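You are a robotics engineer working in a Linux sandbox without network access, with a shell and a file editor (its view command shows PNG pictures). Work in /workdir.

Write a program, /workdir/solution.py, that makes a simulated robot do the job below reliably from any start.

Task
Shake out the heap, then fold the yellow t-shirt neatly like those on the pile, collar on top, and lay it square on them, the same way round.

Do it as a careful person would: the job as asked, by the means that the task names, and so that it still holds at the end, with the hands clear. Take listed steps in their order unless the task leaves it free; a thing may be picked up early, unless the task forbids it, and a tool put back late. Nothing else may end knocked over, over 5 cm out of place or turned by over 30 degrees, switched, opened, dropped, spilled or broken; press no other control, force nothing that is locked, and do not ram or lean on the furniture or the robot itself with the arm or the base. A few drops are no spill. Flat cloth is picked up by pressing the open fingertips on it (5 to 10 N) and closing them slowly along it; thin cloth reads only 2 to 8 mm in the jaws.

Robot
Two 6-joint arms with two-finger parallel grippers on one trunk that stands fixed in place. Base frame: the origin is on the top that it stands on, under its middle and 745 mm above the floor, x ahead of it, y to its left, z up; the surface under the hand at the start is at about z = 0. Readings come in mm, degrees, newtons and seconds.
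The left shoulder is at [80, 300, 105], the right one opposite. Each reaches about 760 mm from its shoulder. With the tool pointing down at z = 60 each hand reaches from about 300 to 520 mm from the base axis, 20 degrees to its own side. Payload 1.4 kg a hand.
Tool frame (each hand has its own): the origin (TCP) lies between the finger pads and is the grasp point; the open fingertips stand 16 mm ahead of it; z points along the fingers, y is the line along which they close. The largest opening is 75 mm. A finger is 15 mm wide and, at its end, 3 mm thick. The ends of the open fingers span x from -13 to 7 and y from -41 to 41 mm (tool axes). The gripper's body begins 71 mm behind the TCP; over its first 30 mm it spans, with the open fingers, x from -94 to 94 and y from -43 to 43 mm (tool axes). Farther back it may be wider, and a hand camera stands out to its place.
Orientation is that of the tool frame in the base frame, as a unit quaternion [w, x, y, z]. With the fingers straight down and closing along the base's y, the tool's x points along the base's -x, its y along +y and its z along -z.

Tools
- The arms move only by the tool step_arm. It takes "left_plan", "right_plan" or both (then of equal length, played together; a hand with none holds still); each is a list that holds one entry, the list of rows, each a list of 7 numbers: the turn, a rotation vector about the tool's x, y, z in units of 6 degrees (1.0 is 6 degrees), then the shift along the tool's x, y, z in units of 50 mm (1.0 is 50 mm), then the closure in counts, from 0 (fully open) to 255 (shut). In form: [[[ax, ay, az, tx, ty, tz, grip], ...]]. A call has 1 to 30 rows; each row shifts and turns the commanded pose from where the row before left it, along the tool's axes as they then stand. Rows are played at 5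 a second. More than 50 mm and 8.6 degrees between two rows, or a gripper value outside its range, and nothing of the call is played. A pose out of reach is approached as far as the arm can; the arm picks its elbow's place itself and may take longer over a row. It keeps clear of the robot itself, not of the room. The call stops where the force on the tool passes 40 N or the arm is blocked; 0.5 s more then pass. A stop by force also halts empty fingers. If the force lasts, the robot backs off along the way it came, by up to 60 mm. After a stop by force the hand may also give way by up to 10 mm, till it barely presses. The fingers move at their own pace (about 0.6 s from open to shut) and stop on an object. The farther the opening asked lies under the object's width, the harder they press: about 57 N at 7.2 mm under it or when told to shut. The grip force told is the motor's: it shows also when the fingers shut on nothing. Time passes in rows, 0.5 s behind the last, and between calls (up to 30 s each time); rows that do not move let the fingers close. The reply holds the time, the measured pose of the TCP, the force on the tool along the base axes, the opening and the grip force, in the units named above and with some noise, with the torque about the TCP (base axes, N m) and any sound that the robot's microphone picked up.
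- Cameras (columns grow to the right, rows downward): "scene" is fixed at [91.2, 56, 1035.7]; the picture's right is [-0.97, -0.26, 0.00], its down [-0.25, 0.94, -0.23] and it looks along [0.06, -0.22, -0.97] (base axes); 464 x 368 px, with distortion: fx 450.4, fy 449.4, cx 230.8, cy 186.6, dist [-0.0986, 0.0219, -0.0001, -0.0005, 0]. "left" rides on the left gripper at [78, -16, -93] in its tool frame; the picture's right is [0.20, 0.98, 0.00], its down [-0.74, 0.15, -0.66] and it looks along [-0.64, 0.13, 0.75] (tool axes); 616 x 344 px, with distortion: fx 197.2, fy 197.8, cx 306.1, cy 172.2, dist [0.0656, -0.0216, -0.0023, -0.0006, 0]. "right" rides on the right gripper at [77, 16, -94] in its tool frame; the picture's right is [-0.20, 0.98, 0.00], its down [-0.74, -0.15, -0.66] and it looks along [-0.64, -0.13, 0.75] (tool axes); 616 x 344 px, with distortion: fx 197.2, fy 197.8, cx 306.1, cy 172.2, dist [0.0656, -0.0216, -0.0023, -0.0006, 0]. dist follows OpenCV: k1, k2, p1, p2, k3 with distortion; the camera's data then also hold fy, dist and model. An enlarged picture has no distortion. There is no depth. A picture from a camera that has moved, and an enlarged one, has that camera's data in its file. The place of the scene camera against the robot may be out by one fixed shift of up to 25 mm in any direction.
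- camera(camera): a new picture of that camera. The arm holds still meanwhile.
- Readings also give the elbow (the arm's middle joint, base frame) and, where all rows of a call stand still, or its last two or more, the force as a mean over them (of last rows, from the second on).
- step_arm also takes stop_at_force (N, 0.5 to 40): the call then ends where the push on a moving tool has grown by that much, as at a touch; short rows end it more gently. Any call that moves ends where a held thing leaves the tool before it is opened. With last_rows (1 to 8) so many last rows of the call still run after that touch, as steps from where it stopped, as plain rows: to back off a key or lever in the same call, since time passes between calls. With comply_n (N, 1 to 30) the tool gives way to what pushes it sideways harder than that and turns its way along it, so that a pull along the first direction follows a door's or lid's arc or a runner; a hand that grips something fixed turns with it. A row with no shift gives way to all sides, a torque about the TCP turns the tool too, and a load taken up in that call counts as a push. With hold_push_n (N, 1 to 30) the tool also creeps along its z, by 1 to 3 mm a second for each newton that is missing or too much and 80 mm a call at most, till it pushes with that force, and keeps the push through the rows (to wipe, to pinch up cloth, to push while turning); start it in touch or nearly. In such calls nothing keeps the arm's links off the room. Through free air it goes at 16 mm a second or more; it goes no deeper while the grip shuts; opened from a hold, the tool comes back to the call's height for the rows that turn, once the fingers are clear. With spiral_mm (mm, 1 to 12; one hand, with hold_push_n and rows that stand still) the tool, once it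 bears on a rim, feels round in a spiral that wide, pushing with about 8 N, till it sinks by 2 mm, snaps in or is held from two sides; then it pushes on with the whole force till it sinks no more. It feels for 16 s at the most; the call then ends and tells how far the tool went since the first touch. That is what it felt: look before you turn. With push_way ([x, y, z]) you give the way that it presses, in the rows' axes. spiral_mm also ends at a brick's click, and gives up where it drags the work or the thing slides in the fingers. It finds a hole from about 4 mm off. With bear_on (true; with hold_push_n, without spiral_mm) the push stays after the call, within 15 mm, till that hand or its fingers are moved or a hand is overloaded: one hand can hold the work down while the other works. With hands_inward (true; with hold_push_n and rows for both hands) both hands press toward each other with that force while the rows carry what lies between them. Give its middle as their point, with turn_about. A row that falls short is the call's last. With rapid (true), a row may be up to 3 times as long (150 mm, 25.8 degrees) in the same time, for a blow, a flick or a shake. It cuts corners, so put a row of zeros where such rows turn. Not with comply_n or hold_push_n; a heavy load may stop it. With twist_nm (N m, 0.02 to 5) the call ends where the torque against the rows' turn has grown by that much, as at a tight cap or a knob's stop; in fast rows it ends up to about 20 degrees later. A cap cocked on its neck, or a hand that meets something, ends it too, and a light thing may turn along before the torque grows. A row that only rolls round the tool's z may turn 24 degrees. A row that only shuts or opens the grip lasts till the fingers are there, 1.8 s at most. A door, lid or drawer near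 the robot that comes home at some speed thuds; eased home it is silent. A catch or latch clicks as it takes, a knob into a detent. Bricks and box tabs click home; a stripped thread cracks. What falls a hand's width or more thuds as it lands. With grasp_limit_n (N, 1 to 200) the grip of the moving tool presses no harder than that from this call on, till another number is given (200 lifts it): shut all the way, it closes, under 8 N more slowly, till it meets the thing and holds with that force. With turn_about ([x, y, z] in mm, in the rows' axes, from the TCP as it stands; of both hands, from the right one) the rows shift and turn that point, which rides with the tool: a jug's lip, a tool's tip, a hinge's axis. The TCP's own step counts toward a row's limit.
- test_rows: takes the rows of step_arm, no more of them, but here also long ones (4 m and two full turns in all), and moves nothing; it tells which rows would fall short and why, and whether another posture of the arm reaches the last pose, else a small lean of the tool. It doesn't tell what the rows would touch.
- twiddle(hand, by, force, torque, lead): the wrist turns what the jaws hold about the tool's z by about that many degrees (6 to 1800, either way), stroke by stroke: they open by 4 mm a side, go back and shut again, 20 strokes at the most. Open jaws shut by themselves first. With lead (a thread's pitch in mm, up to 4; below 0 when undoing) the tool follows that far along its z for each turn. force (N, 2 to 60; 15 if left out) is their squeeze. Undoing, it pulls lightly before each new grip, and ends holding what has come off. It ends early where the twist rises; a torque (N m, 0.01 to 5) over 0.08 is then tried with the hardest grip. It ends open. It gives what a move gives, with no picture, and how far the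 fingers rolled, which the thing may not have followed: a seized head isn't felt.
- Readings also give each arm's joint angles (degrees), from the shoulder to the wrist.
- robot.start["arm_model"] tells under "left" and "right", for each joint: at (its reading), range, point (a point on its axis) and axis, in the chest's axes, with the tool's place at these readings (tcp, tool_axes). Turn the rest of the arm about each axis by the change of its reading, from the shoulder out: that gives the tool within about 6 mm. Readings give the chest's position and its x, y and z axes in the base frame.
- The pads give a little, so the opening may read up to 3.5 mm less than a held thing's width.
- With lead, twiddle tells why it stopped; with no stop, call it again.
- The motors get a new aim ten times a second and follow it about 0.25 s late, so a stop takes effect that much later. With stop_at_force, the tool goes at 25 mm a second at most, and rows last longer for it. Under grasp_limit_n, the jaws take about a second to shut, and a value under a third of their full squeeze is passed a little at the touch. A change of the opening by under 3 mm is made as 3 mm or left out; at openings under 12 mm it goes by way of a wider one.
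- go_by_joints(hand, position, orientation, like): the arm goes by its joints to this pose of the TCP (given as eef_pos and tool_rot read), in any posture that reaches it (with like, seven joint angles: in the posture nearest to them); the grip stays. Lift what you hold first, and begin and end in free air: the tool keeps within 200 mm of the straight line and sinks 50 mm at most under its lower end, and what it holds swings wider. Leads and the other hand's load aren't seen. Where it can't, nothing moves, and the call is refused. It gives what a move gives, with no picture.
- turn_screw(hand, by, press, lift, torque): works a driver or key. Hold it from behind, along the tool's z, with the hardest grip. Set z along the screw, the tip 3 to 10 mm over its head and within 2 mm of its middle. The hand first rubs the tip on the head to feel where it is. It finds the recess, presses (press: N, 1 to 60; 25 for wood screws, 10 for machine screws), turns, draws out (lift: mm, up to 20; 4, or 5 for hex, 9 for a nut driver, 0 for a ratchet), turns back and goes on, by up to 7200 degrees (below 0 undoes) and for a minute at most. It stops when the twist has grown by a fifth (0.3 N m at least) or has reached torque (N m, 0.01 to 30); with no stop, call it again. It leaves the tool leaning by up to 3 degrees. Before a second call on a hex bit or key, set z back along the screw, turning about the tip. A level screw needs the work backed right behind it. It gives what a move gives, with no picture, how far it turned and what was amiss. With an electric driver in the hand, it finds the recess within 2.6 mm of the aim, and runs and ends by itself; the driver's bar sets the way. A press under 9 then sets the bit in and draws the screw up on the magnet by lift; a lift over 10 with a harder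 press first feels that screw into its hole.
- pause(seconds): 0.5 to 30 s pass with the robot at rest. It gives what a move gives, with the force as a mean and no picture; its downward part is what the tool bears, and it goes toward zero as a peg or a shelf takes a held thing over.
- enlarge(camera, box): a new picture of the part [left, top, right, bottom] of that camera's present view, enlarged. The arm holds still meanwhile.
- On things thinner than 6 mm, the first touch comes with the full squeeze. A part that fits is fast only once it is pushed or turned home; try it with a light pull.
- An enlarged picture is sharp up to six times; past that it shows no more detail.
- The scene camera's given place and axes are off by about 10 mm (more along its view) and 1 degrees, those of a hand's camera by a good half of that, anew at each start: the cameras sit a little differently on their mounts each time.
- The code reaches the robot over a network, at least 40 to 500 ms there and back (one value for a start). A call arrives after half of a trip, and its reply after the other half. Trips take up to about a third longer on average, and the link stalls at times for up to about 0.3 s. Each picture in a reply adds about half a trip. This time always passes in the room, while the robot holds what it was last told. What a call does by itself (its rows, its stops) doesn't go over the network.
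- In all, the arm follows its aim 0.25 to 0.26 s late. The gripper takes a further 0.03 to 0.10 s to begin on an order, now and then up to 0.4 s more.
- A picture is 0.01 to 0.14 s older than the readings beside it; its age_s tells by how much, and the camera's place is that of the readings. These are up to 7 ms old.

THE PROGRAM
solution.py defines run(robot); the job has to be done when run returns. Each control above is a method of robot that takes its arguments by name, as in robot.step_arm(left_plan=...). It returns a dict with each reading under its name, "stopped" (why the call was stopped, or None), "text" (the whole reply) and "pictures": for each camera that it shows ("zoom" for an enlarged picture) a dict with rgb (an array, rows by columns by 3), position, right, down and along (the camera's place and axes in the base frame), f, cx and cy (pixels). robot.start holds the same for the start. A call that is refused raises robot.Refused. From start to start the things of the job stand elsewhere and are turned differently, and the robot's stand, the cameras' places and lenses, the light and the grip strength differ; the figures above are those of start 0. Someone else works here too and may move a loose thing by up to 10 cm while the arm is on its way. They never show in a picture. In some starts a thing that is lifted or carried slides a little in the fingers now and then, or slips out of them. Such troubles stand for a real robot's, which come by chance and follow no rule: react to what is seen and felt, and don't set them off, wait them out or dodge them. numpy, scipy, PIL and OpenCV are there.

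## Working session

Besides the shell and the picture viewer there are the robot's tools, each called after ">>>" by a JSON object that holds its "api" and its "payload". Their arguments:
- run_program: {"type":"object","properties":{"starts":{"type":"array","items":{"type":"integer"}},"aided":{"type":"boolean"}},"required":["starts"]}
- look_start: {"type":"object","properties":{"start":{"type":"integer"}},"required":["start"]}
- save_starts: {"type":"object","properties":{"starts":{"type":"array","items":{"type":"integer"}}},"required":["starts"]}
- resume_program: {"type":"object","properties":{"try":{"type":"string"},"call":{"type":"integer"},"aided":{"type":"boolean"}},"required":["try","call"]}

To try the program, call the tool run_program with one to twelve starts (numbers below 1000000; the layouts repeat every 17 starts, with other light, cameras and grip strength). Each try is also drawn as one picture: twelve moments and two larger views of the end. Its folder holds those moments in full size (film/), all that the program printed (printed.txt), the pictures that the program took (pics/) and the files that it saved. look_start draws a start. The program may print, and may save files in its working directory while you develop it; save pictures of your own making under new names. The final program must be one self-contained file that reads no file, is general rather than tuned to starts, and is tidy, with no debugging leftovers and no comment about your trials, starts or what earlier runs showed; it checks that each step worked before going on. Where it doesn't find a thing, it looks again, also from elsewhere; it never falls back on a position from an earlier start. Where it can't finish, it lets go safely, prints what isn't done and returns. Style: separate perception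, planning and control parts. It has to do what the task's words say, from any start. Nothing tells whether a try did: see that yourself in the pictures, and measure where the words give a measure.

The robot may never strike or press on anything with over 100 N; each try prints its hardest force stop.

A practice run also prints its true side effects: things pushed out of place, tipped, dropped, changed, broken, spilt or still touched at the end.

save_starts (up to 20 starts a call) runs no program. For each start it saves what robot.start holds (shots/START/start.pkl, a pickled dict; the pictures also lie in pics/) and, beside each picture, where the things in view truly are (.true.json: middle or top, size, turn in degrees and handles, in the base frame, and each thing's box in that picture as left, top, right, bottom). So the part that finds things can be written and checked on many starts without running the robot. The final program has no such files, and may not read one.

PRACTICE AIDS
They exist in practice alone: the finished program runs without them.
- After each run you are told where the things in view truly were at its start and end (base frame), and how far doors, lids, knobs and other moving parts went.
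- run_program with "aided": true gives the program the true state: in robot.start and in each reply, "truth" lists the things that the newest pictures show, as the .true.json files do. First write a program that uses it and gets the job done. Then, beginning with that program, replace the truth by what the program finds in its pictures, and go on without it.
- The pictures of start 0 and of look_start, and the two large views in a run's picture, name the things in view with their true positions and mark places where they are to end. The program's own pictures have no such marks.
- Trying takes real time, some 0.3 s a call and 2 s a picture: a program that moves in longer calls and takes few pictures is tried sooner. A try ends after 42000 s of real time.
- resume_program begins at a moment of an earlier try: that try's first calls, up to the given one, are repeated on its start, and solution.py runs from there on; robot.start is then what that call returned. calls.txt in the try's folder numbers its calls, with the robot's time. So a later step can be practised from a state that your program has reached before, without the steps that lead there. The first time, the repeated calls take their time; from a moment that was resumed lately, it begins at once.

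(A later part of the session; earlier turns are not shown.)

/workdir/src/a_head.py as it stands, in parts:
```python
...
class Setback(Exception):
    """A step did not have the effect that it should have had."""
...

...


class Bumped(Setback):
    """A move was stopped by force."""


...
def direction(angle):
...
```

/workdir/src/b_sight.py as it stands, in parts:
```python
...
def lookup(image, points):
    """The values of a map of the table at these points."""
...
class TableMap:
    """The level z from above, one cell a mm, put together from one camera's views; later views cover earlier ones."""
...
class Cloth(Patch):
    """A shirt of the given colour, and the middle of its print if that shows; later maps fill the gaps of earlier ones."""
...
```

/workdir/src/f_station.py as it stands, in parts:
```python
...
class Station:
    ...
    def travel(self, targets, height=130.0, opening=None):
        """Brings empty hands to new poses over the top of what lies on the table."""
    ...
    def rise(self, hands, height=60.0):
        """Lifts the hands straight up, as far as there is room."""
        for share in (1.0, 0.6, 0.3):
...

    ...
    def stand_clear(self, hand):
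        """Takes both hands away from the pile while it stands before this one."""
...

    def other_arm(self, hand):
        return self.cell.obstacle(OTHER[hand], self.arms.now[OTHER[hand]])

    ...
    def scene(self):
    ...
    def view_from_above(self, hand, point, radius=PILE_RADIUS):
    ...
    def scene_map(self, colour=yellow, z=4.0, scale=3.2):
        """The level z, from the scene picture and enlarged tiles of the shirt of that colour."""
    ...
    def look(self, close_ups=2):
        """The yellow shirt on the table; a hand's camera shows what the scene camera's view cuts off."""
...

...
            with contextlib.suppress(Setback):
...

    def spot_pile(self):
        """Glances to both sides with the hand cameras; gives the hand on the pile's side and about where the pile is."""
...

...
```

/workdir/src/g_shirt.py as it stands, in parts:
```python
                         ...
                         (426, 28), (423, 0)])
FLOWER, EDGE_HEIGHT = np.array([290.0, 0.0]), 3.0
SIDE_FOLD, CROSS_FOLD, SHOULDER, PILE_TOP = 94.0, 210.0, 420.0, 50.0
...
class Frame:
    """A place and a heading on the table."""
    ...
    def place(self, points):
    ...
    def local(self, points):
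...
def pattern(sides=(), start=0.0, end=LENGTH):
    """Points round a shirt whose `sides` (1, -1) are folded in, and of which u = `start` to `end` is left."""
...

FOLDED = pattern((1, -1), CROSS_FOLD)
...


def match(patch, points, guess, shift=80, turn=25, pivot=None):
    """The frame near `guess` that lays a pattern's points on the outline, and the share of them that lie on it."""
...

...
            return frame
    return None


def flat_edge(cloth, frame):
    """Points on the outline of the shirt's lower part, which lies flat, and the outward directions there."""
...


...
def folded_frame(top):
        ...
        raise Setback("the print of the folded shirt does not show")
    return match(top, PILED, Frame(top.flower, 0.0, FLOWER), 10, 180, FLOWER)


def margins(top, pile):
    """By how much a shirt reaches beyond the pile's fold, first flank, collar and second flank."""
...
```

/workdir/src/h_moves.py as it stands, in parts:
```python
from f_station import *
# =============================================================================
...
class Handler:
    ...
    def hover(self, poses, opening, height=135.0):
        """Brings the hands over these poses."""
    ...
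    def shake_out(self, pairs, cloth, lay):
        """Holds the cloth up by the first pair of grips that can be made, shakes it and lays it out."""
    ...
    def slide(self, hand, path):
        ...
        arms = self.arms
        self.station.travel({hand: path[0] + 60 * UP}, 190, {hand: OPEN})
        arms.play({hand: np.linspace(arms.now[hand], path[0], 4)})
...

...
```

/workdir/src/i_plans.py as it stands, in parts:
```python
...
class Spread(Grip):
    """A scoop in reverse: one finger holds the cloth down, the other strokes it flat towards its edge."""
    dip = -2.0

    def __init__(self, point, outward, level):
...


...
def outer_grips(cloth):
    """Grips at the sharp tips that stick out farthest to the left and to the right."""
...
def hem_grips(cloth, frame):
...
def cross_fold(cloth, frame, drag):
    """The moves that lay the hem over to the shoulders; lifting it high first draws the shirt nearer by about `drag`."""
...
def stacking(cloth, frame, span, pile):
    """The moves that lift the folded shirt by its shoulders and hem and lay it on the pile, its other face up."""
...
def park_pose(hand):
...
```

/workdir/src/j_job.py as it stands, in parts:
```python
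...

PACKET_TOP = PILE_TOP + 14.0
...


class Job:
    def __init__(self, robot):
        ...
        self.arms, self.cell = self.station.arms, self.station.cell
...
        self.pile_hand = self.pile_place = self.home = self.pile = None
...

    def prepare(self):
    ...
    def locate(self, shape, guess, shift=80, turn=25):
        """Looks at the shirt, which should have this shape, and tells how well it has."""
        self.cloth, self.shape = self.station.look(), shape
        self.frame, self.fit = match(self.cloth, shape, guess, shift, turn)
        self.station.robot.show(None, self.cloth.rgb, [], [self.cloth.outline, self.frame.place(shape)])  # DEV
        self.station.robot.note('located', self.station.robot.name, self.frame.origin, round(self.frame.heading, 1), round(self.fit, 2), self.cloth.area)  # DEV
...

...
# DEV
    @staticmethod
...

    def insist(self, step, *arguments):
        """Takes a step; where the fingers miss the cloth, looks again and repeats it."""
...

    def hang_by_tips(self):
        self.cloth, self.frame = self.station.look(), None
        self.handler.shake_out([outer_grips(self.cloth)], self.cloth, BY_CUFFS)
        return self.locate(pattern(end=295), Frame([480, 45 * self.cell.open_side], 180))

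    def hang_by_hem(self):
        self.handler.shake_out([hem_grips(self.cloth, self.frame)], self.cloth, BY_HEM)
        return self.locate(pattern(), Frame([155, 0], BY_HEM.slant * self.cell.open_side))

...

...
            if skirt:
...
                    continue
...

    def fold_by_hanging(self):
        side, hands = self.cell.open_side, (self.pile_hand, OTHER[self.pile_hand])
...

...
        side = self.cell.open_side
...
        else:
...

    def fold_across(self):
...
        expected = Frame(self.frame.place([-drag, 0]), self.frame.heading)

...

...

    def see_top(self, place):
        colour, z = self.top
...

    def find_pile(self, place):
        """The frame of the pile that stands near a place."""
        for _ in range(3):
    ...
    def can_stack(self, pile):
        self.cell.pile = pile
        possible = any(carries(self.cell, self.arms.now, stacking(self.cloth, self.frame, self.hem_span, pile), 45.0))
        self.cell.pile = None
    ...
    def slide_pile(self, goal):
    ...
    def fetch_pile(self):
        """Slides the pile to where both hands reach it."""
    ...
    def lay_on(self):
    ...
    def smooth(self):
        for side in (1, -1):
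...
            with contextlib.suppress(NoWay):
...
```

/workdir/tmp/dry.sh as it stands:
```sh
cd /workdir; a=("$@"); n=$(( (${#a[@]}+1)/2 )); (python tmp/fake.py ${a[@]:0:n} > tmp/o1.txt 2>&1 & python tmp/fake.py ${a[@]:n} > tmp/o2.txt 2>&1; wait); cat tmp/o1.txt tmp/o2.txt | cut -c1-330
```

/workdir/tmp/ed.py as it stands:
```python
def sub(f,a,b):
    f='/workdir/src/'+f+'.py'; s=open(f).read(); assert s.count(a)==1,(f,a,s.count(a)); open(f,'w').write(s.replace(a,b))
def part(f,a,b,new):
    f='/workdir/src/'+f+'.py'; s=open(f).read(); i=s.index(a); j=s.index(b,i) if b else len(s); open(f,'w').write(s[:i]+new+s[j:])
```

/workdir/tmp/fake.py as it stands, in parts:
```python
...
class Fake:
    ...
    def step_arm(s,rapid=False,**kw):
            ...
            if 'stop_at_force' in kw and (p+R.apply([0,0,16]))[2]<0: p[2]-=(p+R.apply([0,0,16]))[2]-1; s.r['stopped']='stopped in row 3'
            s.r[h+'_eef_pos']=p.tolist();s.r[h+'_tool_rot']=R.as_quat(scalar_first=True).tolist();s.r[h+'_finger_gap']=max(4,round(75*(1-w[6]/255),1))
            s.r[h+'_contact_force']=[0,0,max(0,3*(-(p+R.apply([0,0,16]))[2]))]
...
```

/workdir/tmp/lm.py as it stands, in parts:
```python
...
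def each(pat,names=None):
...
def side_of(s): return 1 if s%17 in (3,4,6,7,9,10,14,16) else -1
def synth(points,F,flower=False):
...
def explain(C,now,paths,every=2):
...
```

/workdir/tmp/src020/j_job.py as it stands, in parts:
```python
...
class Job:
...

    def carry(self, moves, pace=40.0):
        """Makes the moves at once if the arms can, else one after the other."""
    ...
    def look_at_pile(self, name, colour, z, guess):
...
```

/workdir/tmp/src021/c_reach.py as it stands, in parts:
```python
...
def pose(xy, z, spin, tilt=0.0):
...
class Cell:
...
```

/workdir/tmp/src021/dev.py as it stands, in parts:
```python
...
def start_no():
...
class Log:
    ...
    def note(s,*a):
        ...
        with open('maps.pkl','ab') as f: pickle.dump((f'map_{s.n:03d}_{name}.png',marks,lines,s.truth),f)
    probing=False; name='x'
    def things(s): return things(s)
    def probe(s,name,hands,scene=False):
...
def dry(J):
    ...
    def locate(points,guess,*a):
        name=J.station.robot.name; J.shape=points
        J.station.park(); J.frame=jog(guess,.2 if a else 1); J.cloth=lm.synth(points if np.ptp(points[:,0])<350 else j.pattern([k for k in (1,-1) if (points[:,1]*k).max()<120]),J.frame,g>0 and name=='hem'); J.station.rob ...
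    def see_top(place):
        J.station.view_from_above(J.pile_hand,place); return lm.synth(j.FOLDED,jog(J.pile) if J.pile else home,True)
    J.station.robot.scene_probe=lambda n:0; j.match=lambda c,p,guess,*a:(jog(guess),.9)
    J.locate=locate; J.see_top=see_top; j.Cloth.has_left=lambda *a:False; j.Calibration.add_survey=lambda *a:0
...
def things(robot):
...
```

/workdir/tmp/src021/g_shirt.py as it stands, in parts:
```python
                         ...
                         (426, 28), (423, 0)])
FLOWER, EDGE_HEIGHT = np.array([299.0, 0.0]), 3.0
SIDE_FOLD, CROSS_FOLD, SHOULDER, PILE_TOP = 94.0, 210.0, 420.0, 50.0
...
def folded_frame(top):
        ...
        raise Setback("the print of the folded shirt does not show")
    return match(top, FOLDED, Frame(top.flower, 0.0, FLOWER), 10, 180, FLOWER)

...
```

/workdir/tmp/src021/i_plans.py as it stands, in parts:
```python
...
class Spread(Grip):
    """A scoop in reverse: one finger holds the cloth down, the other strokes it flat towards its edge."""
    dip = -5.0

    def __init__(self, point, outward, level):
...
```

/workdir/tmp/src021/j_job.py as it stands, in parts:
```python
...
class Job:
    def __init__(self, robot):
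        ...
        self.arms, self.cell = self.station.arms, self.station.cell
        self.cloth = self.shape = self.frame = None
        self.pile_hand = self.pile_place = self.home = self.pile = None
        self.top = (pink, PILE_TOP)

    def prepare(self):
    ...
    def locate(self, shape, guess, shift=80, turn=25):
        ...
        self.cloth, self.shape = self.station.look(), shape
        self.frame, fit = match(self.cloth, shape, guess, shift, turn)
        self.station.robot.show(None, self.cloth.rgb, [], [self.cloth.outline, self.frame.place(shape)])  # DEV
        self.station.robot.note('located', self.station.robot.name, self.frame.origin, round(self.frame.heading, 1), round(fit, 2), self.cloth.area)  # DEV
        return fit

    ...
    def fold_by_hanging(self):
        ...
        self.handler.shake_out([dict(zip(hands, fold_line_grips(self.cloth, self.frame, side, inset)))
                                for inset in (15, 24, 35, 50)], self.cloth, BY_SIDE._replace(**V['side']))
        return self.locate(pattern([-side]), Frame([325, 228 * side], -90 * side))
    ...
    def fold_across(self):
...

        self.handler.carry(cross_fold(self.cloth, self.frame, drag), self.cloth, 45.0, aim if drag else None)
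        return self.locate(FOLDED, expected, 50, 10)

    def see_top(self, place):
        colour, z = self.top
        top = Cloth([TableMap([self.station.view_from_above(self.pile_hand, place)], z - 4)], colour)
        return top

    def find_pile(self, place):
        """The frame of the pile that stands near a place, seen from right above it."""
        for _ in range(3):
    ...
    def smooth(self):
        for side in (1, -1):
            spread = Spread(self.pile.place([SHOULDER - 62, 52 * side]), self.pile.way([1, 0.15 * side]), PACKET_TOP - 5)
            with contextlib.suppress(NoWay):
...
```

View /workdir/tmp/a.png

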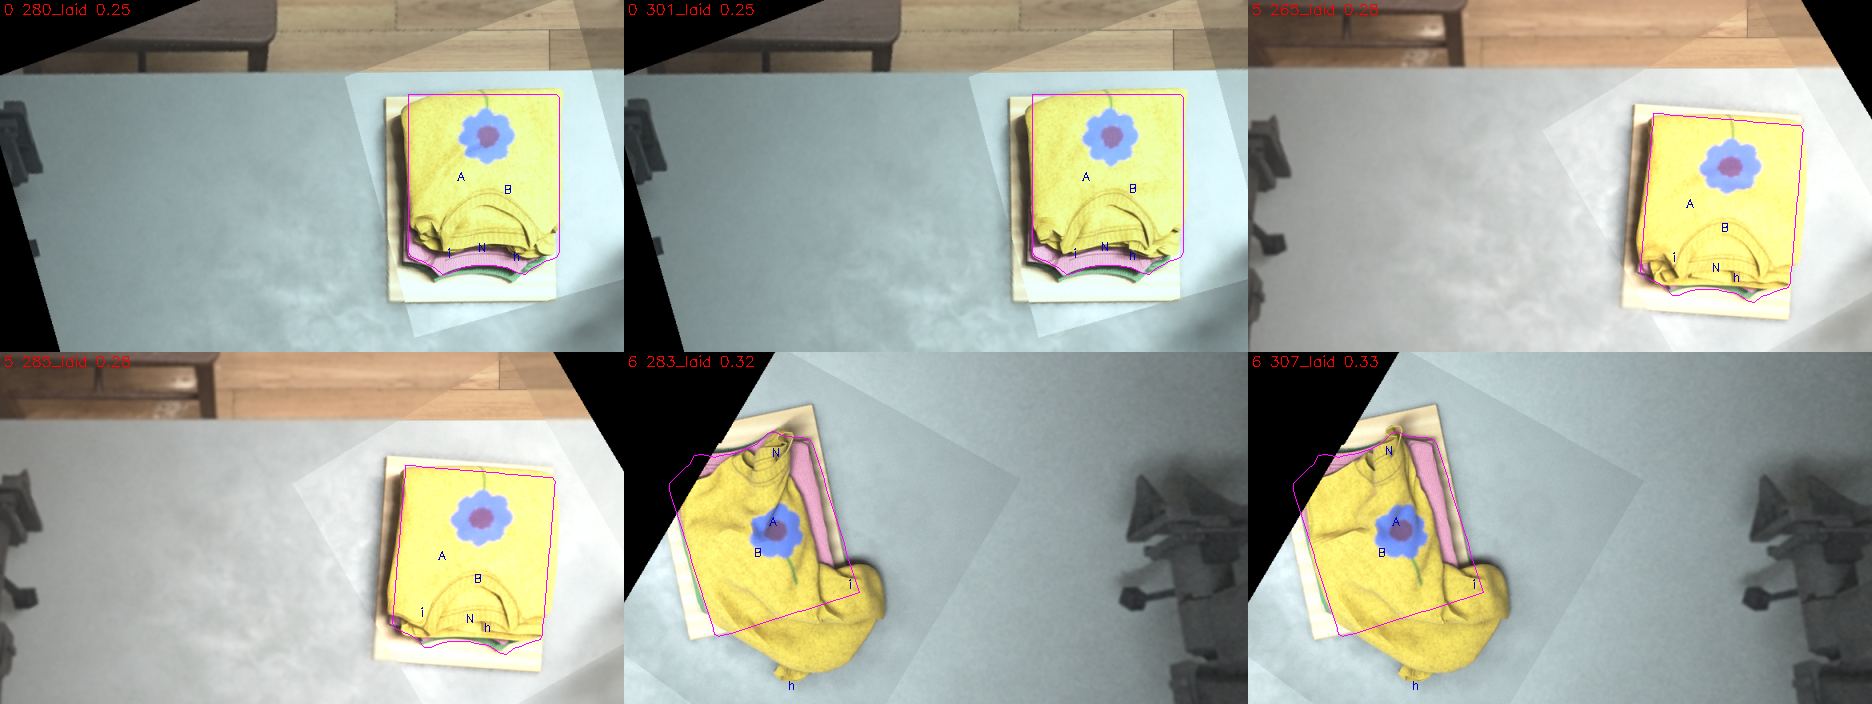

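```bash
cd /workdir && cat > tmp/x.py <<'EOF'
from ed import *
sub('g_shirt',"FOLDED = pattern((1, -1), CROSS_FOLD)\n","""FOLDED = pattern((1, -1), CROSS_FOLD)
PILED = FOLDED_MIDDLE + 0.96 * (FOLDED - FOLDED_MIDDLE)
SKIRT = pattern()[pattern()[:, 0] < 220]
""")
sub('g_shirt',"np.array([299.0, 0.0])","np.array([290.0, 0.0])")
sub('g_shirt',"return match(top, FOLDED, Frame(top.flower","return match(top, PILED, Frame(top.flower")
sub('g_shirt','''def flat_edge(''','''def find_skirt(cloth, guess):
    """The frame of a shirt whose hem and lower flanks lie flat, or None."""
    for guess, shift, turn in ((guess, 40, 10), (Frame(cloth.centre, 0.0, SKIRT.mean(0)), 180, 180)):
        frame, fit = match(cloth, SKIRT, guess, shift, turn)
        if fit > 0.7 and lookup(cloth.inside, frame.place(SKIRT.mean(0))) > 40:
            return frame
    return None


def flat_edge(''')
sub('f_station','''    def spot_pile(self):''','''    def look_at_pile(self, hand, place, colour, z):
        """The top shirt of the pile near a place; that hand's camera shows what the scene camera cannot."""
        maps, rim = [], place + PILE_RADIUS * direction(np.arange(0, 360, 30)).T
        if abs(place[1]) < 380:
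            with contextlib.suppress(Setback):
                self.stand_clear(hand)
                maps.append(self.scene_map(colour, z))
        if not maps or not lookup(maps[0].seen, rim).all():
            maps.append(TableMap([self.view_from_above(hand, place)], z))
        return Cloth(maps, colour)

    def spot_pile(self):''')
part('j_job','    def hang_by_tips','    def fold_by_hanging','''    def hang_by_tips(self):
        self.cloth, self.frame = self.station.look(), None
        self.handler.shake_out([outer_grips(self.cloth)], self.cloth, BY_CUFFS)
        return self.locate(pattern(end=295), Frame([480, 45 * self.cell.open_side], 180))

    def hang_by_hem(self):
        self.handler.shake_out([hem_grips(self.cloth, self.frame)], self.cloth, BY_HEM)
        return self.locate(pattern(), Frame([155, 0], BY_HEM.slant * self.cell.open_side))

    def survey(self):
        if self.surveys:
            self.station.survey(self.cloth, self.frame, self.surveys.pop(0))
            self.locate(self.shape, self.frame, 30, 5)

    def spread_out(self):
        """Shakes the shirt out by its tips until its hem shows, and then by the hem until all of it lies flat."""
        skirt = self.frame and find_skirt(self.cloth, self.frame)
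        for _ in range(7):
            if skirt:
                self.shape, self.frame = SKIRT, skirt
                self.survey()
                self.stage('1', 'hem')  # DEV
                with contextlib.suppress(NoWay, Missed):
                    if self.insist(self.hang_by_hem) > FLAT_FIT and abs(self.frame.heading) < 12:
                        return self.survey()
                    skirt = find_skirt(self.cloth, self.frame)
                    continue
            self.stage('', 'cuff')  # DEV
            self.insist(self.hang_by_tips)
            skirt = find_skirt(self.cloth, self.frame)
        raise Setback("the shirt does not come to lie flat")

''')
sub('j_job',"BY_SIDE._replace(**V['side'])","BY_SIDE")
sub('j_job',"        self.top = (pink, PILE_TOP)\n","        self.top, self.surveys, self.hem_span = (pink, PILE_TOP), [9, 7], None\n")
sub('j_job',"PACKET_TOP = PILE_TOP + 14.0\n","PACKET_TOP = PILE_TOP + 14.0\nFLAT_FIT, FOLDED_FIT = 0.62, 0.6\n")
part('j_job','    def fold_across','        expected =','''    def fold_sides(self):
        """Folds both sides over the back; a shirt that lies face up is turned over with the first of them."""
        side = self.cell.open_side
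        if self.cloth.flower is None:
            self.stage('2', 'side')  # DEV
            self.insist(self.fold_side, side, [side])
            side = -side
        else:
            self.stage('2', 'sidehang')  # DEV
            self.check(self.insist(self.fold_by_hanging) > 0.45, "the shirt did not land flat when it was turned over")
        self.stage('3', 'side')  # DEV
        self.insist(self.fold_side, side, (1, -1))
        self.stage('', 'tuck')  # DEV
        for side in (-side, side):
            with contextlib.suppress(NoWay, Missed):
                self.insist(self.fold_side, side, (1, -1))
        self.check(self.fit > FOLDED_FIT, "the sides are not folded in straight")

    def fold_across(self):
        drag = (abs(self.frame.place([[SHOULDER, SIDE_FOLD], [SHOULDER, -SIDE_FOLD]])) - SHARED_REACH).max(initial=0)
''')
sub('j_job','''        self.handler.carry(cross_fold(self.cloth, self.frame, drag), self.cloth, 45.0, aim if drag else None)
        return self.locate(FOLDED, expected, 50, 10)
''','''        moves = cross_fold(self.cloth, self.frame, drag)
        self.hem_span = min(np.linalg.norm(moves[0][0].point - moves[1][0].point), 140.0)
        self.handler.carry(moves, self.cloth, 45.0, aim if drag else None)
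        self.check(self.locate(FOLDED, expected, 50, 10) > FOLDED_FIT, "the hem did not come to lie on the shoulders")
''')
sub('j_job','''        top = Cloth([TableMap([self.station.view_from_above(self.pile_hand, place)], z - 4)], colour)
        return top
''','''        return self.station.look_at_pile(self.pile_hand, place, colour, z - 6)
''')
sub('j_job',"stands near a place, seen from right above it.","stands near a place.")
s=open('/workdir/src/j_job.py').read().replace("stacking(self.cloth, self.frame, ","stacking(self.cloth, self.frame, self.hem_span, ")
s=s.replace("self.frame, fit = match(self.cloth, shape","self.frame, self.fit = match(self.cloth, shape").replace("round(self.frame.heading, 1), round(fit, 2), self.cloth.area)  # DEV\n        return fit","round(self.frame.heading, 1), round(self.fit, 2), self.cloth.area)  # DEV\n        return self.fit")
s=s.replace("self.cloth = self.shape = self.frame = None","self.cloth = self.shape = self.frame = self.fit = None")
open('/workdir/src/j_job.py','w').write(s)
sub('j_job',"[SHOULDER - 62, 52 * side]), self.pile.way([1, 0.15 * side])","[SHOULDER - 62, side * self.hem_span / 2]), self.pile.way([1, 0])")
sub('i_plans',"    dip = -5.0\n","    dip = -2.0\n")
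sub('j_job','''    def insist(self''','''    def stage(self, number, name):  # DEV
        self.station.robot.stage, self.station.robot.name, self.station.robot.probing = number, name, bool(number)  # DEV
# DEV
    @staticmethod
    def check(fine, trouble):
        if not fine:
            raise Untidy(trouble)

    def insist(self''')
sub('a_head','''class Bumped(''','''class Untidy(Setback):
    """The cloth has not taken the shape that a fold should give it."""


class Bumped(''')
EOF
cd tmp && python x.py && cd ..; tail -45 src/j_job.py
```

```text
        return possible

    def slide_pile(self, goal):
        self.cell.pile = None
        self.handler.slide(self.pile_hand, sliding(self.cell, self.pile_hand, self.pile, goal, self.top[1]))
        self.pile = goal

    def fetch_pile(self):
        """Slides the pile to where both hands reach it."""
        self.home = self.pile = self.find_pile(self.pile_place)
        for goal in itertools.islice(filter(self.can_stack, pile_places(self.cloth, self.pile)), 3):
            self.station.robot.note('goal', goal.place(FOLDED_MIDDLE), goal.heading)  # DEV
            self.slide_pile(goal)
            self.pile = self.find_pile(goal.place(FOLDED_MIDDLE))
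            if self.can_stack(self.pile):
                self.cell.pile = self.pile
                return
        raise NoWay("there is no place where both hands reach the pile")

    def inspect(self):
        self.station.park([OTHER[self.pile_hand]])
        top = self.see_top(self.pile.place(FOLDED_MIDDLE))
        self.station.robot.show('top', top.rgb, [], [top.outline, self.pile.place(FOLDED)])  # DEV
        self.station.robot.note('margins', margins(top, self.pile), top.flower is not None and self.pile.local(top.flower), self.station.robot.things())  # DEV
        return margins(top, self.pile)

    def lay_on(self):
        self.handler.carry(stacking(self.cloth, self.frame, self.hem_span, self.pile), self.cloth, 45.0)
        self.top = (yellow, PACKET_TOP)

    def smooth(self):
        for side in (1, -1):
            spread = Spread(self.pile.place([SHOULDER - 62, side * self.hem_span / 2]), self.pile.way([1, 0]), PACKET_TOP - 5)
            with contextlib.suppress(NoWay):
                self.handler.smooth(self.pile_hand, spread)

    def return_pile(self):
        """Slides the pile back to where it stood."""
        middle = self.pile.local(self.see_top(self.pile.place(FOLDED_MIDDLE)).centre)
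        for _ in range(3):
            self.slide_pile(self.home)
            self.pile = Frame(self.see_top(self.home.place(FOLDED_MIDDLE)).centre, self.home.heading, middle)
            self.station.robot.note('back', self.pile.origin - self.home.origin, self.station.robot.things())  # DEV
            if np.linalg.norm(self.pile.origin - self.home.origin) < 22:
                return
```

```bash
cd /workdir && cat > tmp/x.py <<'EOF'
from ed import *
part('j_job','    def inspect(self)',None,'''    def lay_on(self):
        self.handler.carry(stacking(self.cloth, self.frame, self.hem_span, self.pile), self.cloth, 45.0)
        self.top = (yellow, PACKET_TOP)

    def inspect(self):
        """Whether the shirt lies face up and square on the pile."""
        top = self.see_top(self.pile.place(FOLDED_MIDDLE))
        self.station.robot.show('top', top.rgb, [], [top.outline, self.pile.place(FOLDED)])  # DEV
        self.station.robot.note('margins', margins(top, self.pile), top.flower is not None and self.pile.local(top.flower), self.station.robot.things())  # DEV
        return top.flower is not None and abs(margins(top, self.pile)).max() < EDGE_TOLERANCE

    def smooth(self):
        for side in (1, -1):
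            spread = Spread(self.pile.place([SHOULDER - 62, side * self.hem_span / 2]), self.pile.way([1, 0]), PACKET_TOP - 5)
            with contextlib.suppress(NoWay):
                self.handler.smooth(self.pile_hand, spread)

    def return_pile(self):
        """Slides the pile back to where it stood."""
        middle = self.pile.local(self.see_top(self.pile.place(FOLDED_MIDDLE)).centre)
        for _ in range(3):
            self.slide_pile(self.home)
            self.pile = Frame(self.see_top(self.home.place(FOLDED_MIDDLE)).centre, self.home.heading, middle)
            self.station.robot.note('back', self.pile.origin - self.home.origin, self.station.robot.things())  # DEV
            if np.linalg.norm(self.pile.origin - self.home.origin) < 22:
                return
        raise Setback("the pile is not quite back in its place")

    def shake_and_fold(self):
        self.spread_out()
        self.fold_sides()
        self.stage('4', 'half')  # DEV
        self.insist(self.fold_across)

    def do(self):
        self.prepare()
        try:
            self.shake_and_fold()
        except Setback as trouble:
            print(f"Starting over: {trouble}.")
            self.station.robot.note('Setback', trouble)  # DEV
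            self.handler.put_down()
            self.frame = None
            self.shake_and_fold()
        self.fetch_pile()
        self.stage('5', 'half')  # DEV
        self.insist(self.lay_on)
        self.inspect()  # DEV
        self.smooth()
        self.check(self.inspect(), "the shirt does not lie square on the pile")

    def tidy_up(self):
        self.handler.put_down()
        if self.pile is not self.home:
            self.return_pile()


def run(robot):
    job, troubles = Job(robot), []
    robot.job(job)  # DEV
    for part in (job.do, job.tidy_up, job.station.withdraw):
        try:
            part()
        except (Setback, robot.Refused) as trouble:
            robot.trace()  # DEV
            troubles.append(str(trouble))
    print(f"Not done: {'; '.join(troubles)}." if troubles else "The shirt lies folded on the pile.")
''')
sub('j_job',"FLAT_FIT, FOLDED_FIT = 0.62, 0.6\n","FLAT_FIT, FOLDED_FIT, EDGE_TOLERANCE = 0.62, 0.6, 25.0\n")
sub('h_moves','''    def carry(self''','''    def put_down(self):
        """Lowers what the hands may still hold, and lets go of it."""
        arms = self.arms
        hands = [hand for hand in SIDE if arms.opening[hand] == 0 and arms.gap(hand) >= EMPTY_GAP]
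        if hands:
            self.station.rise(hands, min(PILE_TOP + 50 - min(arms.now[hand][2] for hand in hands), -1.0))
            arms.grip({hand: 40.0 for hand in hands})
            self.station.rise(hands)

    def carry(self''')
sub('f_station','''    def other_arm(self''','''    def withdraw(self):
        self.travel({hand: pose([440, 170 * side], 200, 0, 68) for hand, side in SIDE.items()}, 190, dict.fromkeys(SIDE, OPEN))

    def other_arm(self''')
sub('f_station','"""Lifts the hands straight up, as far as there is room."""','"""Moves the hands straight up, or down if the height is below 0, as far as there is room."""')
sub('dev',"    probing=False; name='x'\n","""    probing=False; name='x'; stage='0'
    def trace(s): s.note(traceback.format_exc())
    def job(s,J):
        import b_sight
        s.scene_probe=lambda name: s.show('p'+s.stage,b_sight.TableMap([J.station.scene()]).rgb); dry(J)
""")
sub('dev',"J.station.robot.note('located',name); return .95","J.station.robot.note('located',name); J.fit=.95; return .95")
sub('dev',"lm.synth(points if np.ptp(points[:,0])<350 else","lm.synth(j.pattern(end=295) if points is j.SKIRT else points if np.ptp(points[:,0])<350 else")
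sub('dev',"        J.station.view_from_above(J.pile_hand,place); return","        J.station.view_from_above(J.pile_hand,place) if abs(place[1])>380 or start_no()%2 else J.station.stand_clear(J.pile_hand); return")
sub('dev',"j.match=lambda c,p,guess,*a:(jog(guess),.9)","j.match=lambda c,p,guess,*a:(jog(guess),.9); j.find_skirt=lambda c,f:f")
EOF
cd tmp && python x.py && cd .. && sed -i 's/max(4,round(75/max(5,round(75/' tmp/fake.py && cat > solution.py <<'EOF'
import sys; sys.path.insert(0,'/workdir/src')
import j_job
from dev import *
@guarded
def run(robot):
    j_job.run(robot)
EOF
cat > tmp/build.py <<'EOF'
# build.py [out] -> one tidy file
import re,sys
order='a_head b_sight g_shirt c_reach d_calib i_plans e_arms f_station h_moves j_job'.split()
parts=[]
for m in order:
    L=[l for l in open(f'/workdir/src/{m}.py').read().split('\n') if not l.endswith('# DEV') and not re.match(r'from [a-z]_\w+ import \*',l)]
    parts.append('\n'.join(L).strip('\n'))
s='\n\n\n'.join(parts)+'\n'
assert 'V[' not in s and 'DEV' not in s and '.note(' not in s
compile(s,'solution','exec'); open(sys.argv[1] if len(sys.argv)>1 else '/workdir/tmp/built.py','w').write(s); print(s.count('\n'),'lines; longest',max(map(len,s.split('\n'))))
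EOF
python tmp/build.py; python -m pyflakes tmp/built.py 2>&1 | head; time bash tmp/dry.sh 0 3 7 12
```

```text
1928 lines; longest 136
python3.13: No module named pyflakes
0 sim 289.6 cpu 15.3 []
3 sim 267.8 cpu 17.2 []
7 sim 261.4 cpu 15.1 []
12 sim 290.8 cpu 16.5 []
real	0m33.185s
user	1m2.130s
sys	0m2.199s
```

```bash
cd /workdir && cat tmp/f_start{0,3,7,12}/out.txt | cut -c1-100 | grep -v '^ *$'; bash tmp/dry.sh 1 2 4 5 6 8 9 10 11 13 14 15 16 20 21 23 24 26 27 31 33; for s in 1 2 4 5 6 8 9 10 11 13 14 15 16 20 21 23 24 26 27 31 33; do echo $s $(head -c 150 tmp/f_start$s/out.txt) $(grep -h "# aim" tmp/f_start$s/log.txt | cut -c1-12); done
```

```text
Not done: no clear path for the left and right hand.
Not done: no clear path for the left hand; no clear path for the left and right hand.
Not done: no clear path for the left hand; no clear path for the left and right hand.
Not done: no clear path for the left and right hand.
1 sim 279.4 cpu 16.0 []
2 sim 264.2 cpu 12.0 []
4 sim 291.4 cpu 16.9 []
5 sim 291.6 cpu 15.3 []
6 sim 280.2 cpu 14.6 []
8 sim 283.6 cpu 12.8 []
9 sim 267.8 cpu 16.7 []
10 sim 291.8 cpu 18.2 []
11 sim 303.0 cpu 15.7 []
13 sim 297.2 cpu 16.5 []
14 sim 284.2 cpu 17.8 []
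15 sim 259.4 cpu 16.2 []
16 sim 283.6 cpu 18.9 []
20 sim 297.8 cpu 17.3 []
21 sim 287.6 cpu 18.3 []
23 sim 264.4 cpu 14.2 []
24 sim 268.8 cpu 15.6 []
26 sim 301.6 cpu 20.9 []
27 sim 289.4 cpu 15.5 []
31 sim 278.6 cpu 14.0 []
33 sim 261.2 cpu 15.5 []
1 Not done: no clear path for the right hand; no clear path for the left and right hand. # aim 79.490
2 Not done: no clear path for the left and right hand. # aim 79.799
4 Not done: no clear path for the left and right hand. # aim 10.859
5 Not done: no clear path for the left and right hand. # aim 77.456
6 Not done: no clear path for the left and right hand. # aim 2.7894
8 Not done: no clear path for the left and right hand. # aim 77.668
9 Not done: no clear path for the left hand; no clear path for the left and right hand.
10 Not done: no clear path for the left and right hand. # aim 12.048
11 Not done: no clear path for the left and right hand. # aim 85.959
13 Not done: no clear path for the left and right hand. # aim 101.43
14 Not done: no clear path for the left and right hand.
15 Not done: no clear path for the right hand; no clear path for the left and right hand. # aim 79.920
16 Not done: no clear path for the left and right hand.
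20 Not done: no clear path for the left and right hand. # aim 19.355
21 Not done: no clear path for the left and right hand. # aim 22.757
23 Not done: no clear path for the left hand; no clear path for the left and right hand.
24 Not done: no clear path for the left and right hand. # aim 20.676
26 Not done: no clear path for the left and right hand. # aim 10.028
27 Not done: no clear path for the left and right hand. # aim 9.9417
31 Not done: no clear path for the left hand; no clear path for the left and right hand. # aim 2.0878
33 Not done: no clear path for the left hand; no clear path for the left and right hand. # aim 21.696
```

```bash
cd /workdir && for s in 3 1; do grep -A14 -m1 Traceback tmp/f_start$s/log.txt | grep "File" | cut -c1-120; done; cd tmp; python - <<'EOF'
from lm import *
from j_job import *
C=Cell(); C.open_side=1
for p in ([440,170,200,68],[450,310,210,68],[480,220,200,68],[500,200,180,68]):
    now={h:pose([p[0],p[1]*s],p[2],0,p[3]) for h,s in SIDE.items()}; explain(C,now,{h:[q] for h,q in now.items()})
EOF
```

```text
  File "/workdir/src/j_job.py", line 238, in run
  File "/workdir/src/j_job.py", line 230, in tidy_up
  File "/workdir/src/j_job.py", line 197, in return_pile
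  File "/workdir/src/j_job.py", line 161, in slide_pile
  File "/workdir/src/h_moves.py", line 165, in slide
  File "/workdir/src/j_job.py", line 238, in run
  File "/workdir/src/j_job.py", line 230, in tidy_up
  File "/workdir/src/j_job.py", line 197, in return_pile
  File "/workdir/src/j_job.py", line 161, in slide_pile
  File "/workdir/src/h_moves.py", line 165, in slide
0  [440, 170, 200, 0, 68, 0] j3:46 rm51 cl130 | [440, -170, 200, 0, 68, 0] j3:46 rm51 cl-11 | 224 [6, 6]
0  [450, 310, 210, 0, 68, 0] j2:41 rm46 cl105 | [450, -310, 210, 0, 68, 0] j2:41 rm46 cl-11 | 481 [0, 0]
0  [480, 220, 200, 0, 68, 0] j3:49 rm56 cl130 | [480, -220, 200, 0, 68, 0] j3:49 rm56 cl-13 | 324 [6, 6]
0  [500, 200, 180, 0, 68, 0] j3:50 rm62 cl121 | [500, -200, 180, 0, 68, 0] j3:50 rm62 cl-10 | 284 [6, 6]
```

```bash
cd /workdir && cat > tmp/x.py <<'EOF'
from ed import *
sub('f_station',"self.travel({hand: pose([440, 170 * side], 200, 0, 68) for hand, side in SIDE.items()}, 190, dict.fromkeys(SIDE, OPEN))","""self.travel({hand: park_pose(hand) + 100 * (side == self.cell.open_side) * UP for hand, side in SIDE.items()}, 170,
                    dict.fromkeys(SIDE, OPEN))""")
sub('h_moves',"self.station.travel({hand: path[0] + 60 * UP}, 190, {hand: OPEN})","self.hover({hand: path[0]}, {hand: OPEN}, 190.0)")
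sub('dev',"J.station.view_from_above(J.pile_hand,place) if abs(place[1])>380 or start_no()%2 else J.station.stand_clear(J.pile_hand); return","abs(place[1])<380 and J.station.stand_clear(J.pile_hand); (abs(place[1])>380 or start_no()%2) and J.station.view_from_above(J.pile_hand,place); return")
EOF
cd tmp && python x.py && cd .. && cat >> tmp/dry.sh <<'EOF'
for s in "$@"; do grep -v "lies folded\|^ *$" tmp/f_start$s/out.txt | sed "s/^/$s /" | cut -c1-200; done
EOF
bash tmp/dry.sh 0 1 2 3 4 5 6 7 8 9 10 11 12 13 14 15 16 20 21 23 24 26 27 31 33 | grep -v "\[\]"
```

```text
(no output)
```

```bash
cd /workdir/tmp && python - <<'EOF'
from lm import *
for n,t,y in each('021_*',['cuff','hem']):
    c=Cloth([t]); s=int(n.split('start')[1].split()[0]); g=side_of(s)
    F,fit=match(c,pattern(end=295),Frame([480,45*g],180)) if 'cuff' in n else match(c,pattern(),Frame([155,0],5*g))
    t0=time.time(); K=find_skirt(c,F); print(n,round(fit,2),round(match(c,SKIRT,F,40,10)[1],2),K and (K.origin,round(K.heading)),round(time.time()-t0,1))
EOF
cd ..; rm -rf tmp/src022; cp -r src tmp/src022
```

```text
021_start0 068_cuff 0.81 1.0 (array([509.2, -31.1]), 178) 0.0
021_start0 111_cuff 0.8 1.0 (array([512.4, -31.9]), 178) 0.0
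021_start0 133_hem 0.8 1.0 (array([164.8,  -7.7]), 0) 0.0
021_start0 168_hem 0.79 1.0 (array([163. ,  -8.7]), 0) 0.0
021_start1 074_cuff 0.73 0.98 (array([513.3, -29.6]), -179) 0.0
021_start1 117_cuff 0.69 0.98 (array([515.6, -27.1]), -179) 0.0
021_start1 148_hem 0.84 1.0 (array([160.1,  -1.5]), 4) 0.0
021_start1 183_hem 0.87 1.0 (array([161.1,  -3. ]), 4) 0.0
021_start2 053_cuff 0.82 0.97 (array([509.7, -32.6]), 178) 0.0
021_start2 096_cuff 0.82 0.96 (array([509.6, -31.7]), 178) 0.0
021_start2 117_hem 0.25 0.32 None 0.7
021_start5 064_cuff 0.79 0.99 (array([510.8, -37.4]), 179) 0.0
021_start5 107_cuff 0.79 0.99 (array([510.4, -37.3]), 179) 0.0
021_start5 130_hem 0.74 1.0 (array([163.2,  -1.4]), 0) 0.0
021_start5 165_hem 0.73 1.0 (array([162.9,  -2.8]), 0) 0.0
021_start6 059_cuff 0.64 0.84 (array([492.8,  25.7]), -175) 0.0
021_start6 104_cuff 0.67 0.93 (array([490.2,  30.2]), -174) 0.0
021_start6 126_hem 0.74 0.92 (array([165.4,  -0.8]), 5) 0.0
021_start6 161_hem 0.76 0.92 (array([163.5,  -0.7]), 5) 0.0
021_start7 058_cuff 0.75 0.93 (array([487.8,  57.2]), -178) 0.0
021_start7 101_cuff 0.63 0.93 (array([493.1,  64.4]), -177) 0.0
021_start7 127_hem 0.89 1.0 (array([166.2,  -2.6]), 3) 0.0
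021_start7 165_hem 0.8 1.0 (array([162. ,   0.1]), 3) 0.0
021_start12 078_cuff 0.79 0.98 (array([522.2, -46.8]), 177) 0.0
021_start12 121_cuff 0.78 0.98 (array([519.8, -48.8]), 177) 0.0
021_start12 146_hem 0.69 1.0 (array([209.1,  -1. ]), -20) 0.0
021_start12 181_hem 0.68 1.0 (array([210. ,  -1.3]), -20) 0.0
021_start13 074_cuff 0.32 0.32 None 0.8
021_start13 079_cuff 0.32 0.43 None 0.8
021_start13 104_hem 0.38 0.56 None 0.7
021_start13 131_hem 0.38 0.56 None 0.8
021_start13 156_hem 0.38 0.56 None 0.7
```

>>> {"api": "run_program", "payload": {"starts": [1,2,3,4,6,7,9,10,12,13,15,16], "aided": true}}

```text
start 1: the program ran to its end; ended at 668 s after 499 calls; force stops 0; side effects: none; picture: runs/022_start1/film.png
truly, at the start (base frame, mm): yellow t-shirt middle [217.0, -106.0, 28.0], its own corners (two of the hem, then the upper outer ends) [[277.0, -133.0, 2.0], [261.0, -42.0, 2.0], [234.0, -11.0, 1.0], [250.0, -194.0, 1.0]], the middle of its top edge [121.0, -72.0, 2.0], 21% lying open; folded pink t-shirt middle [385.0, -597.0, 39.0], turned 109.0 degrees; folded green t-shirt middle [376.0, -607.0, 18.0], turned 106.0 degrees; shirt board middle [382.0, -603.0, 4.0], turned 108.0 degrees
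truly, at the end (base frame, mm): yellow t-shirt middle [388.0, -25.0, 14.0], its own corners (two of the hem, then the upper outer ends) [[474.0, -46.0, 14.0], [481.0, 66.0, 16.0], [441.0, -28.0, 6.0], [415.0, -39.0, 18.0]], the middle of its top edge [508.0, -15.0, 2.0], 30% lying open; folded pink t-shirt middle [371.0, -604.0, 39.0], turned 118.0 degrees; folded green t-shirt middle [364.0, -608.0, 18.0], turned 115.0 degrees; shirt board middle [368.0, -610.0, 4.0], turned 116.0 degrees

start 2: the program ran to its end; ended at 415 s after 295 calls; force stops 0; side effects: none; picture: runs/022_start2/film.png
truly, at the start (base frame, mm): yellow t-shirt middle [227.0, -41.0, 28.0], its own corners (two of the hem, then the upper outer ends) [[288.0, -63.0, 2.0], [266.0, 26.0, 2.0], [237.0, 55.0, 1.0], [265.0, -126.0, 1.0]], the middle of its top edge [128.0, -13.0, 2.0], 21% lying open; folded pink t-shirt middle [316.0, -535.0, 39.0], turned 67.0 degrees; folded green t-shirt middle [307.0, -540.0, 18.0], turned 65.0 degrees; shirt board middle [310.0, -538.0, 4.0], turned 66.0 degrees
truly, at the end (base frame, mm): yellow t-shirt middle [319.0, -527.0, 63.0], its own corners (two of the hem, then the upper outer ends) [[227.0, -516.0, 55.0], [236.0, -455.0, 70.0], [311.0, -536.0, 57.0], [298.0, -518.0, 62.0]], the middle of its top edge [235.0, -498.0, 59.0], 26% lying open; folded pink t-shirt middle [312.0, -522.0, 39.0], turned 75.0 degrees; folded green t-shirt middle [302.0, -523.0, 18.0], turned 73.0 degrees; shirt board middle [302.0, -537.0, 4.0], turned 73.0 degrees

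start 3: the program ran to its end; ended at 492 s after 381 calls; force stops 0; side effects: none; picture: runs/022_start3/film.png
truly, at the start (base frame, mm): yellow t-shirt middle [270.0, 39.0, 28.0], its own corners (two of the hem, then the upper outer ends) [[205.0, 37.0, 2.0], [259.0, -38.0, 2.0], [296.0, -54.0, 1.0], [203.0, 104.0, 1.0]], the middle of its top edge [372.0, 50.0, 2.0], 20% lying open; folded pink t-shirt middle [94.0, 536.0, 39.0], turned -92.0 degrees; folded green t-shirt middle [104.0, 537.0, 18.0], turned -95.0 degrees; shirt board middle [100.0, 540.0, 4.0], turned -93.0 degrees
truly, at the end (base frame, mm): yellow t-shirt middle [319.0, 33.0, 6.0], its own corners (two of the hem, then the upper outer ends) [[379.0, 93.0, 9.0], [220.0, 275.0, 12.0], [514.0, 150.0, 12.0], [202.0, -213.0, 5.0]], the middle of its top edge [435.0, -96.0, 2.0], 69% lying open; folded pink t-shirt middle [94.0, 536.0, 39.0], turned -92.0 degrees

start 4: the program ran to its end; ended at 481 s after 352 calls; force stops 0; side effects: none; picture: runs/022_start4/film.png
truly, at the start (base frame, mm): yellow t-shirt middle [233.0, 14.0, 28.0], its own corners (two of the hem, then the upper outer ends) [[169.0, 4.0, 2.0], [231.0, -64.0, 2.0], [270.0, -76.0, 1.0], [159.0, 70.0, 1.0]], the middle of its top edge [333.0, 36.0, 2.0], 21% lying open; folded pink t-shirt middle [76.0, 579.0, 39.0], turned -92.0 degrees; folded green t-shirt middle [86.0, 580.0, 18.0], turned -95.0 degrees; shirt board middle [81.0, 583.0, 4.0], turned -93.0 degrees
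truly, at the end (base frame, mm): yellow t-shirt middle [314.0, 16.0, 7.0], its own corners (two of the hem, then the upper outer ends) [[212.0, 263.0, 3.0], [376.0, 83.0, 9.0], [230.0, -227.0, 14.0], [511.0, 124.0, 4.0]], the middle of its top edge [406.0, -115.0, 2.0], 64% lying open

start 6: the program ran to its end; ended at 405 s after 328 calls; force stops 0; side effects: none; picture: runs/022_start6/film.png
truly, at the start (base frame, mm): yellow t-shirt middle [320.0, 35.0, 28.0], its own corners (two of the hem, then the upper outer ends) [[264.0, 70.0, 2.0], [267.0, -22.0, 2.0], [288.0, -57.0, 1.0], [301.0, 126.0, 1.0]], the middle of its top edge [410.0, -14.0, 2.0], 20% lying open; folded pink t-shirt middle [183.0, 564.0, 39.0], turned -59.0 degrees; folded green t-shirt middle [188.0, 569.0, 18.0], turned -61.0 degrees; shirt board middle [185.0, 571.0, 4.0], turned -60.0 degrees
truly, at the end (base frame, mm): yellow t-shirt middle [181.0, 597.0, 65.0], its own corners (two of the hem, then the upper outer ends) [[282.0, 609.0, 76.0], [292.0, 580.0, 71.0], [191.0, 593.0, 62.0], [193.0, 563.0, 80.0]], the middle of its top edge [276.0, 601.0, 92.0], 23% lying open; folded pink t-shirt middle [200.0, 573.0, 39.0], turned -70.0 degrees; folded green t-shirt middle [200.0, 586.0, 18.0], turned -72.0 degrees; shirt board middle [195.0, 584.0, 4.0], turned -71.0 degrees

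start 7: the program ran to its end; ended at 418 s after 345 calls; force stops 0; side effects: none; picture: runs/022_start7/film.png
truly, at the start (base frame, mm): yellow t-shirt middle [325.0, 90.0, 28.0], its own corners (two of the hem, then the upper outer ends) [[260.0, 91.0, 2.0], [309.0, 14.0, 2.0], [346.0, -5.0, 1.0], [262.0, 158.0, 1.0]], the middle of its top edge [427.0, 94.0, 2.0], 21% lying open; folded pink t-shirt middle [172.0, 663.0, 39.0], turned -69.0 degrees; folded green t-shirt middle [181.0, 672.0, 18.0], turned -72.0 degrees; shirt board middle [175.0, 670.0, 4.0], turned -70.0 degrees
truly, at the end (base frame, mm): yellow t-shirt middle [187.0, 709.0, 62.0], its own corners (two of the hem, then the upper outer ends) [[246.0, 726.0, 57.0], [305.0, 652.0, 39.0], [166.0, 742.0, 68.0], [231.0, 681.0, 72.0]], the middle of its top edge [290.0, 673.0, 76.0], 26% lying open

start 9: the program ran to its end; ended at 405 s after 306 calls; force stops 0; side effects: none; picture: runs/022_start9/film.png
truly, at the start (base frame, mm): yellow t-shirt middle [258.0, 33.0, 28.0], its own corners (two of the hem, then the upper outer ends) [[205.0, 72.0, 2.0], [202.0, -20.0, 2.0], [222.0, -56.0, 1.0], [245.0, 126.0, 1.0]], the middle of its top edge [345.0, -20.0, 2.0], 21% lying open
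truly, at the end (base frame, mm): yellow t-shirt middle [73.0, 620.0, 63.0], its own corners (two of the hem, then the upper outer ends) [[147.0, 606.0, 56.0], [156.0, 532.0, 51.0], [74.0, 660.0, 64.0], [101.0, 575.0, 75.0]], the middle of its top edge [156.0, 561.0, 58.0], 25% lying open

start 10: the program ran to its end; ended at 433 s after 337 calls; force stops 0; side effects: none; picture: runs/022_start10/film.png
truly, at the start (base frame, mm): yellow t-shirt middle [233.0, 32.0, 28.0], its own corners (two of the hem, then the upper outer ends) [[170.0, 49.0, 2.0], [199.0, -38.0, 2.0], [230.0, -65.0, 1.0], [188.0, 114.0, 1.0]], the middle of its top edge [333.0, 12.0, 2.0], 20% lying open; folded pink t-shirt middle [96.0, 604.0, 39.0], turned -92.0 degrees; folded green t-shirt middle [106.0, 605.0, 18.0], turned -94.0 degrees; shirt board middle [101.0, 608.0, 4.0], turned -93.0 degrees
truly, at the end (base frame, mm): yellow t-shirt middle [94.0, 632.0, 67.0], its own corners (two of the hem, then the upper outer ends) [[117.0, 580.0, 51.0], [181.0, 555.0, 54.0], [94.0, 638.0, 62.0], [133.0, 615.0, 74.0]], the middle of its top edge [197.0, 593.0, 54.0], 25% lying open

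start 12: the program ran to its end; ended at 512 s after 333 calls; force stops 0; side effects: none; picture: runs/022_start12/film.png
truly, at the start (base frame, mm): yellow t-shirt middle [169.0, 35.0, 28.0], its own corners (two of the hem, then the upper outer ends) [[227.0, 5.0, 2.0], [216.0, 96.0, 2.0], [192.0, 129.0, 1.0], [196.0, -54.0, 1.0]], the middle of its top edge [75.0, 75.0, 2.0], 20% lying open; folded pink t-shirt middle [333.0, -559.0, 39.0], turned 84.0 degrees; folded green t-shirt middle [323.0, -557.0, 18.0], turned 81.0 degrees; shirt board middle [327.0, -563.0, 4.0], turned 83.0 degrees
truly, at the end (base frame, mm): yellow t-shirt middle [337.0, -566.0, 63.0], its own corners (two of the hem, then the upper outer ends) [[223.0, -564.0, 60.0], [250.0, -532.0, 64.0], [324.0, -567.0, 67.0], [326.0, -541.0, 72.0]], the middle of its top edge [245.0, -545.0, 59.0], 26% lying open; folded pink t-shirt middle [335.0, -559.0, 39.0], turned 84.0 degrees; folded green t-shirt middle [325.0, -557.0, 18.0], turned 81.0 degrees; shirt board middle [330.0, -564.0, 4.0], turned 83.0 degrees

start 13: the program ran to its end; ended at 177 s after 86 calls; force stops 0; side effects: none; picture: runs/022_start13/film.png
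truly, at the start (base frame, mm): yellow t-shirt middle [180.0, -20.0, 28.0], its own corners (two of the hem, then the upper outer ends) [[241.0, -44.0, 2.0], [222.0, 46.0, 2.0], [194.0, 76.0, 1.0], [216.0, -106.0, 1.0]], the middle of its top edge [83.0, 10.0, 2.0], 20% lying open; folded pink t-shirt middle [403.0, -598.0, 39.0], turned 60.0 degrees; folded green t-shirt middle [395.0, -601.0, 18.0], turned 58.0 degrees; shirt board middle [396.0, -599.0, 4.0], turned 59.0 degrees
truly, at the end (base frame, mm): yellow t-shirt middle [498.0, 222.0, 3.0], its own corners (two of the hem, then the upper outer ends) [[632.0, 165.0, -110.0], [558.0, 233.0, 28.0], [234.0, 236.0, 20.0], [630.0, 268.0, -81.0]], the middle of its top edge [451.0, 209.0, 2.0], 36% lying open; folded pink t-shirt middle [403.0, -598.0, 39.0], turned 60.0 degrees; folded green t-shirt middle [395.0, -601.0, 18.0], turned 58.0 degrees; shirt board middle [396.0, -599.0, 4.0], turned 59.0 degrees

start 15: the program ran to its end; ended at 434 s after 300 calls; force stops 0; side effects: none; picture: runs/022_start15/film.png
truly, at the start (base frame, mm): yellow t-shirt middle [225.0, 96.0, 28.0], its own corners (two of the hem, then the upper outer ends) [[290.0, 99.0, 2.0], [235.0, 173.0, 2.0], [198.0, 189.0, 1.0], [293.0, 32.0, 1.0]], the middle of its top edge [123.0, 84.0, 2.0], 21% lying open; folded pink t-shirt middle [394.0, -455.0, 39.0], turned 105.0 degrees; folded green t-shirt middle [384.0, -467.0, 18.0], turned 102.0 degrees; shirt board middle [390.0, -460.0, 4.0], turned 104.0 degrees
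truly, at the end (base frame, mm): yellow t-shirt middle [420.0, -409.0, 66.0], its own corners (two of the hem, then the upper outer ends) [[308.0, -509.0, 68.0], [298.0, -422.0, 61.0], [413.0, -452.0, 75.0], [401.0, -415.0, 71.0]], the middle of its top edge [375.0, -344.0, 75.0], 31% lying open; folded pink t-shirt middle [400.0, -445.0, 39.0], turned 103.0 degrees; folded green t-shirt middle [389.0, -461.0, 18.0], turned 101.0 degrees; shirt board middle [395.0, -455.0, 4.0], turned 102.0 degrees

start 16: the program ran to its end; ended at 404 s after 325 calls; force stops 0; side effects: none; picture: runs/022_start16/film.png
truly, at the start (base frame, mm): yellow t-shirt middle [342.0, 52.0, 28.0], its own corners (two of the hem, then the upper outer ends) [[277.0, 62.0, 2.0], [316.0, -21.0, 2.0], [350.0, -44.0, 1.0], [288.0, 128.0, 1.0]], the middle of its top edge [443.0, 44.0, 2.0], 20% lying open; folded green t-shirt middle [159.0, 575.0, 18.0], turned -98.0 degrees; shirt board middle [154.0, 582.0, 4.0], turned -97.0 degrees
truly, at the end (base frame, mm): yellow t-shirt middle [144.0, 642.0, 61.0], its own corners (two of the hem, then the upper outer ends) [[210.0, 609.0, 73.0], [78.0, 794.0, 4.0], [142.0, 637.0, 54.0], [167.0, 576.0, 57.0]], the middle of its top edge [230.0, 584.0, 64.0], 27% lying open; folded pink t-shirt middle [167.0, 595.0, 39.0], turned -93.0 degrees
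```

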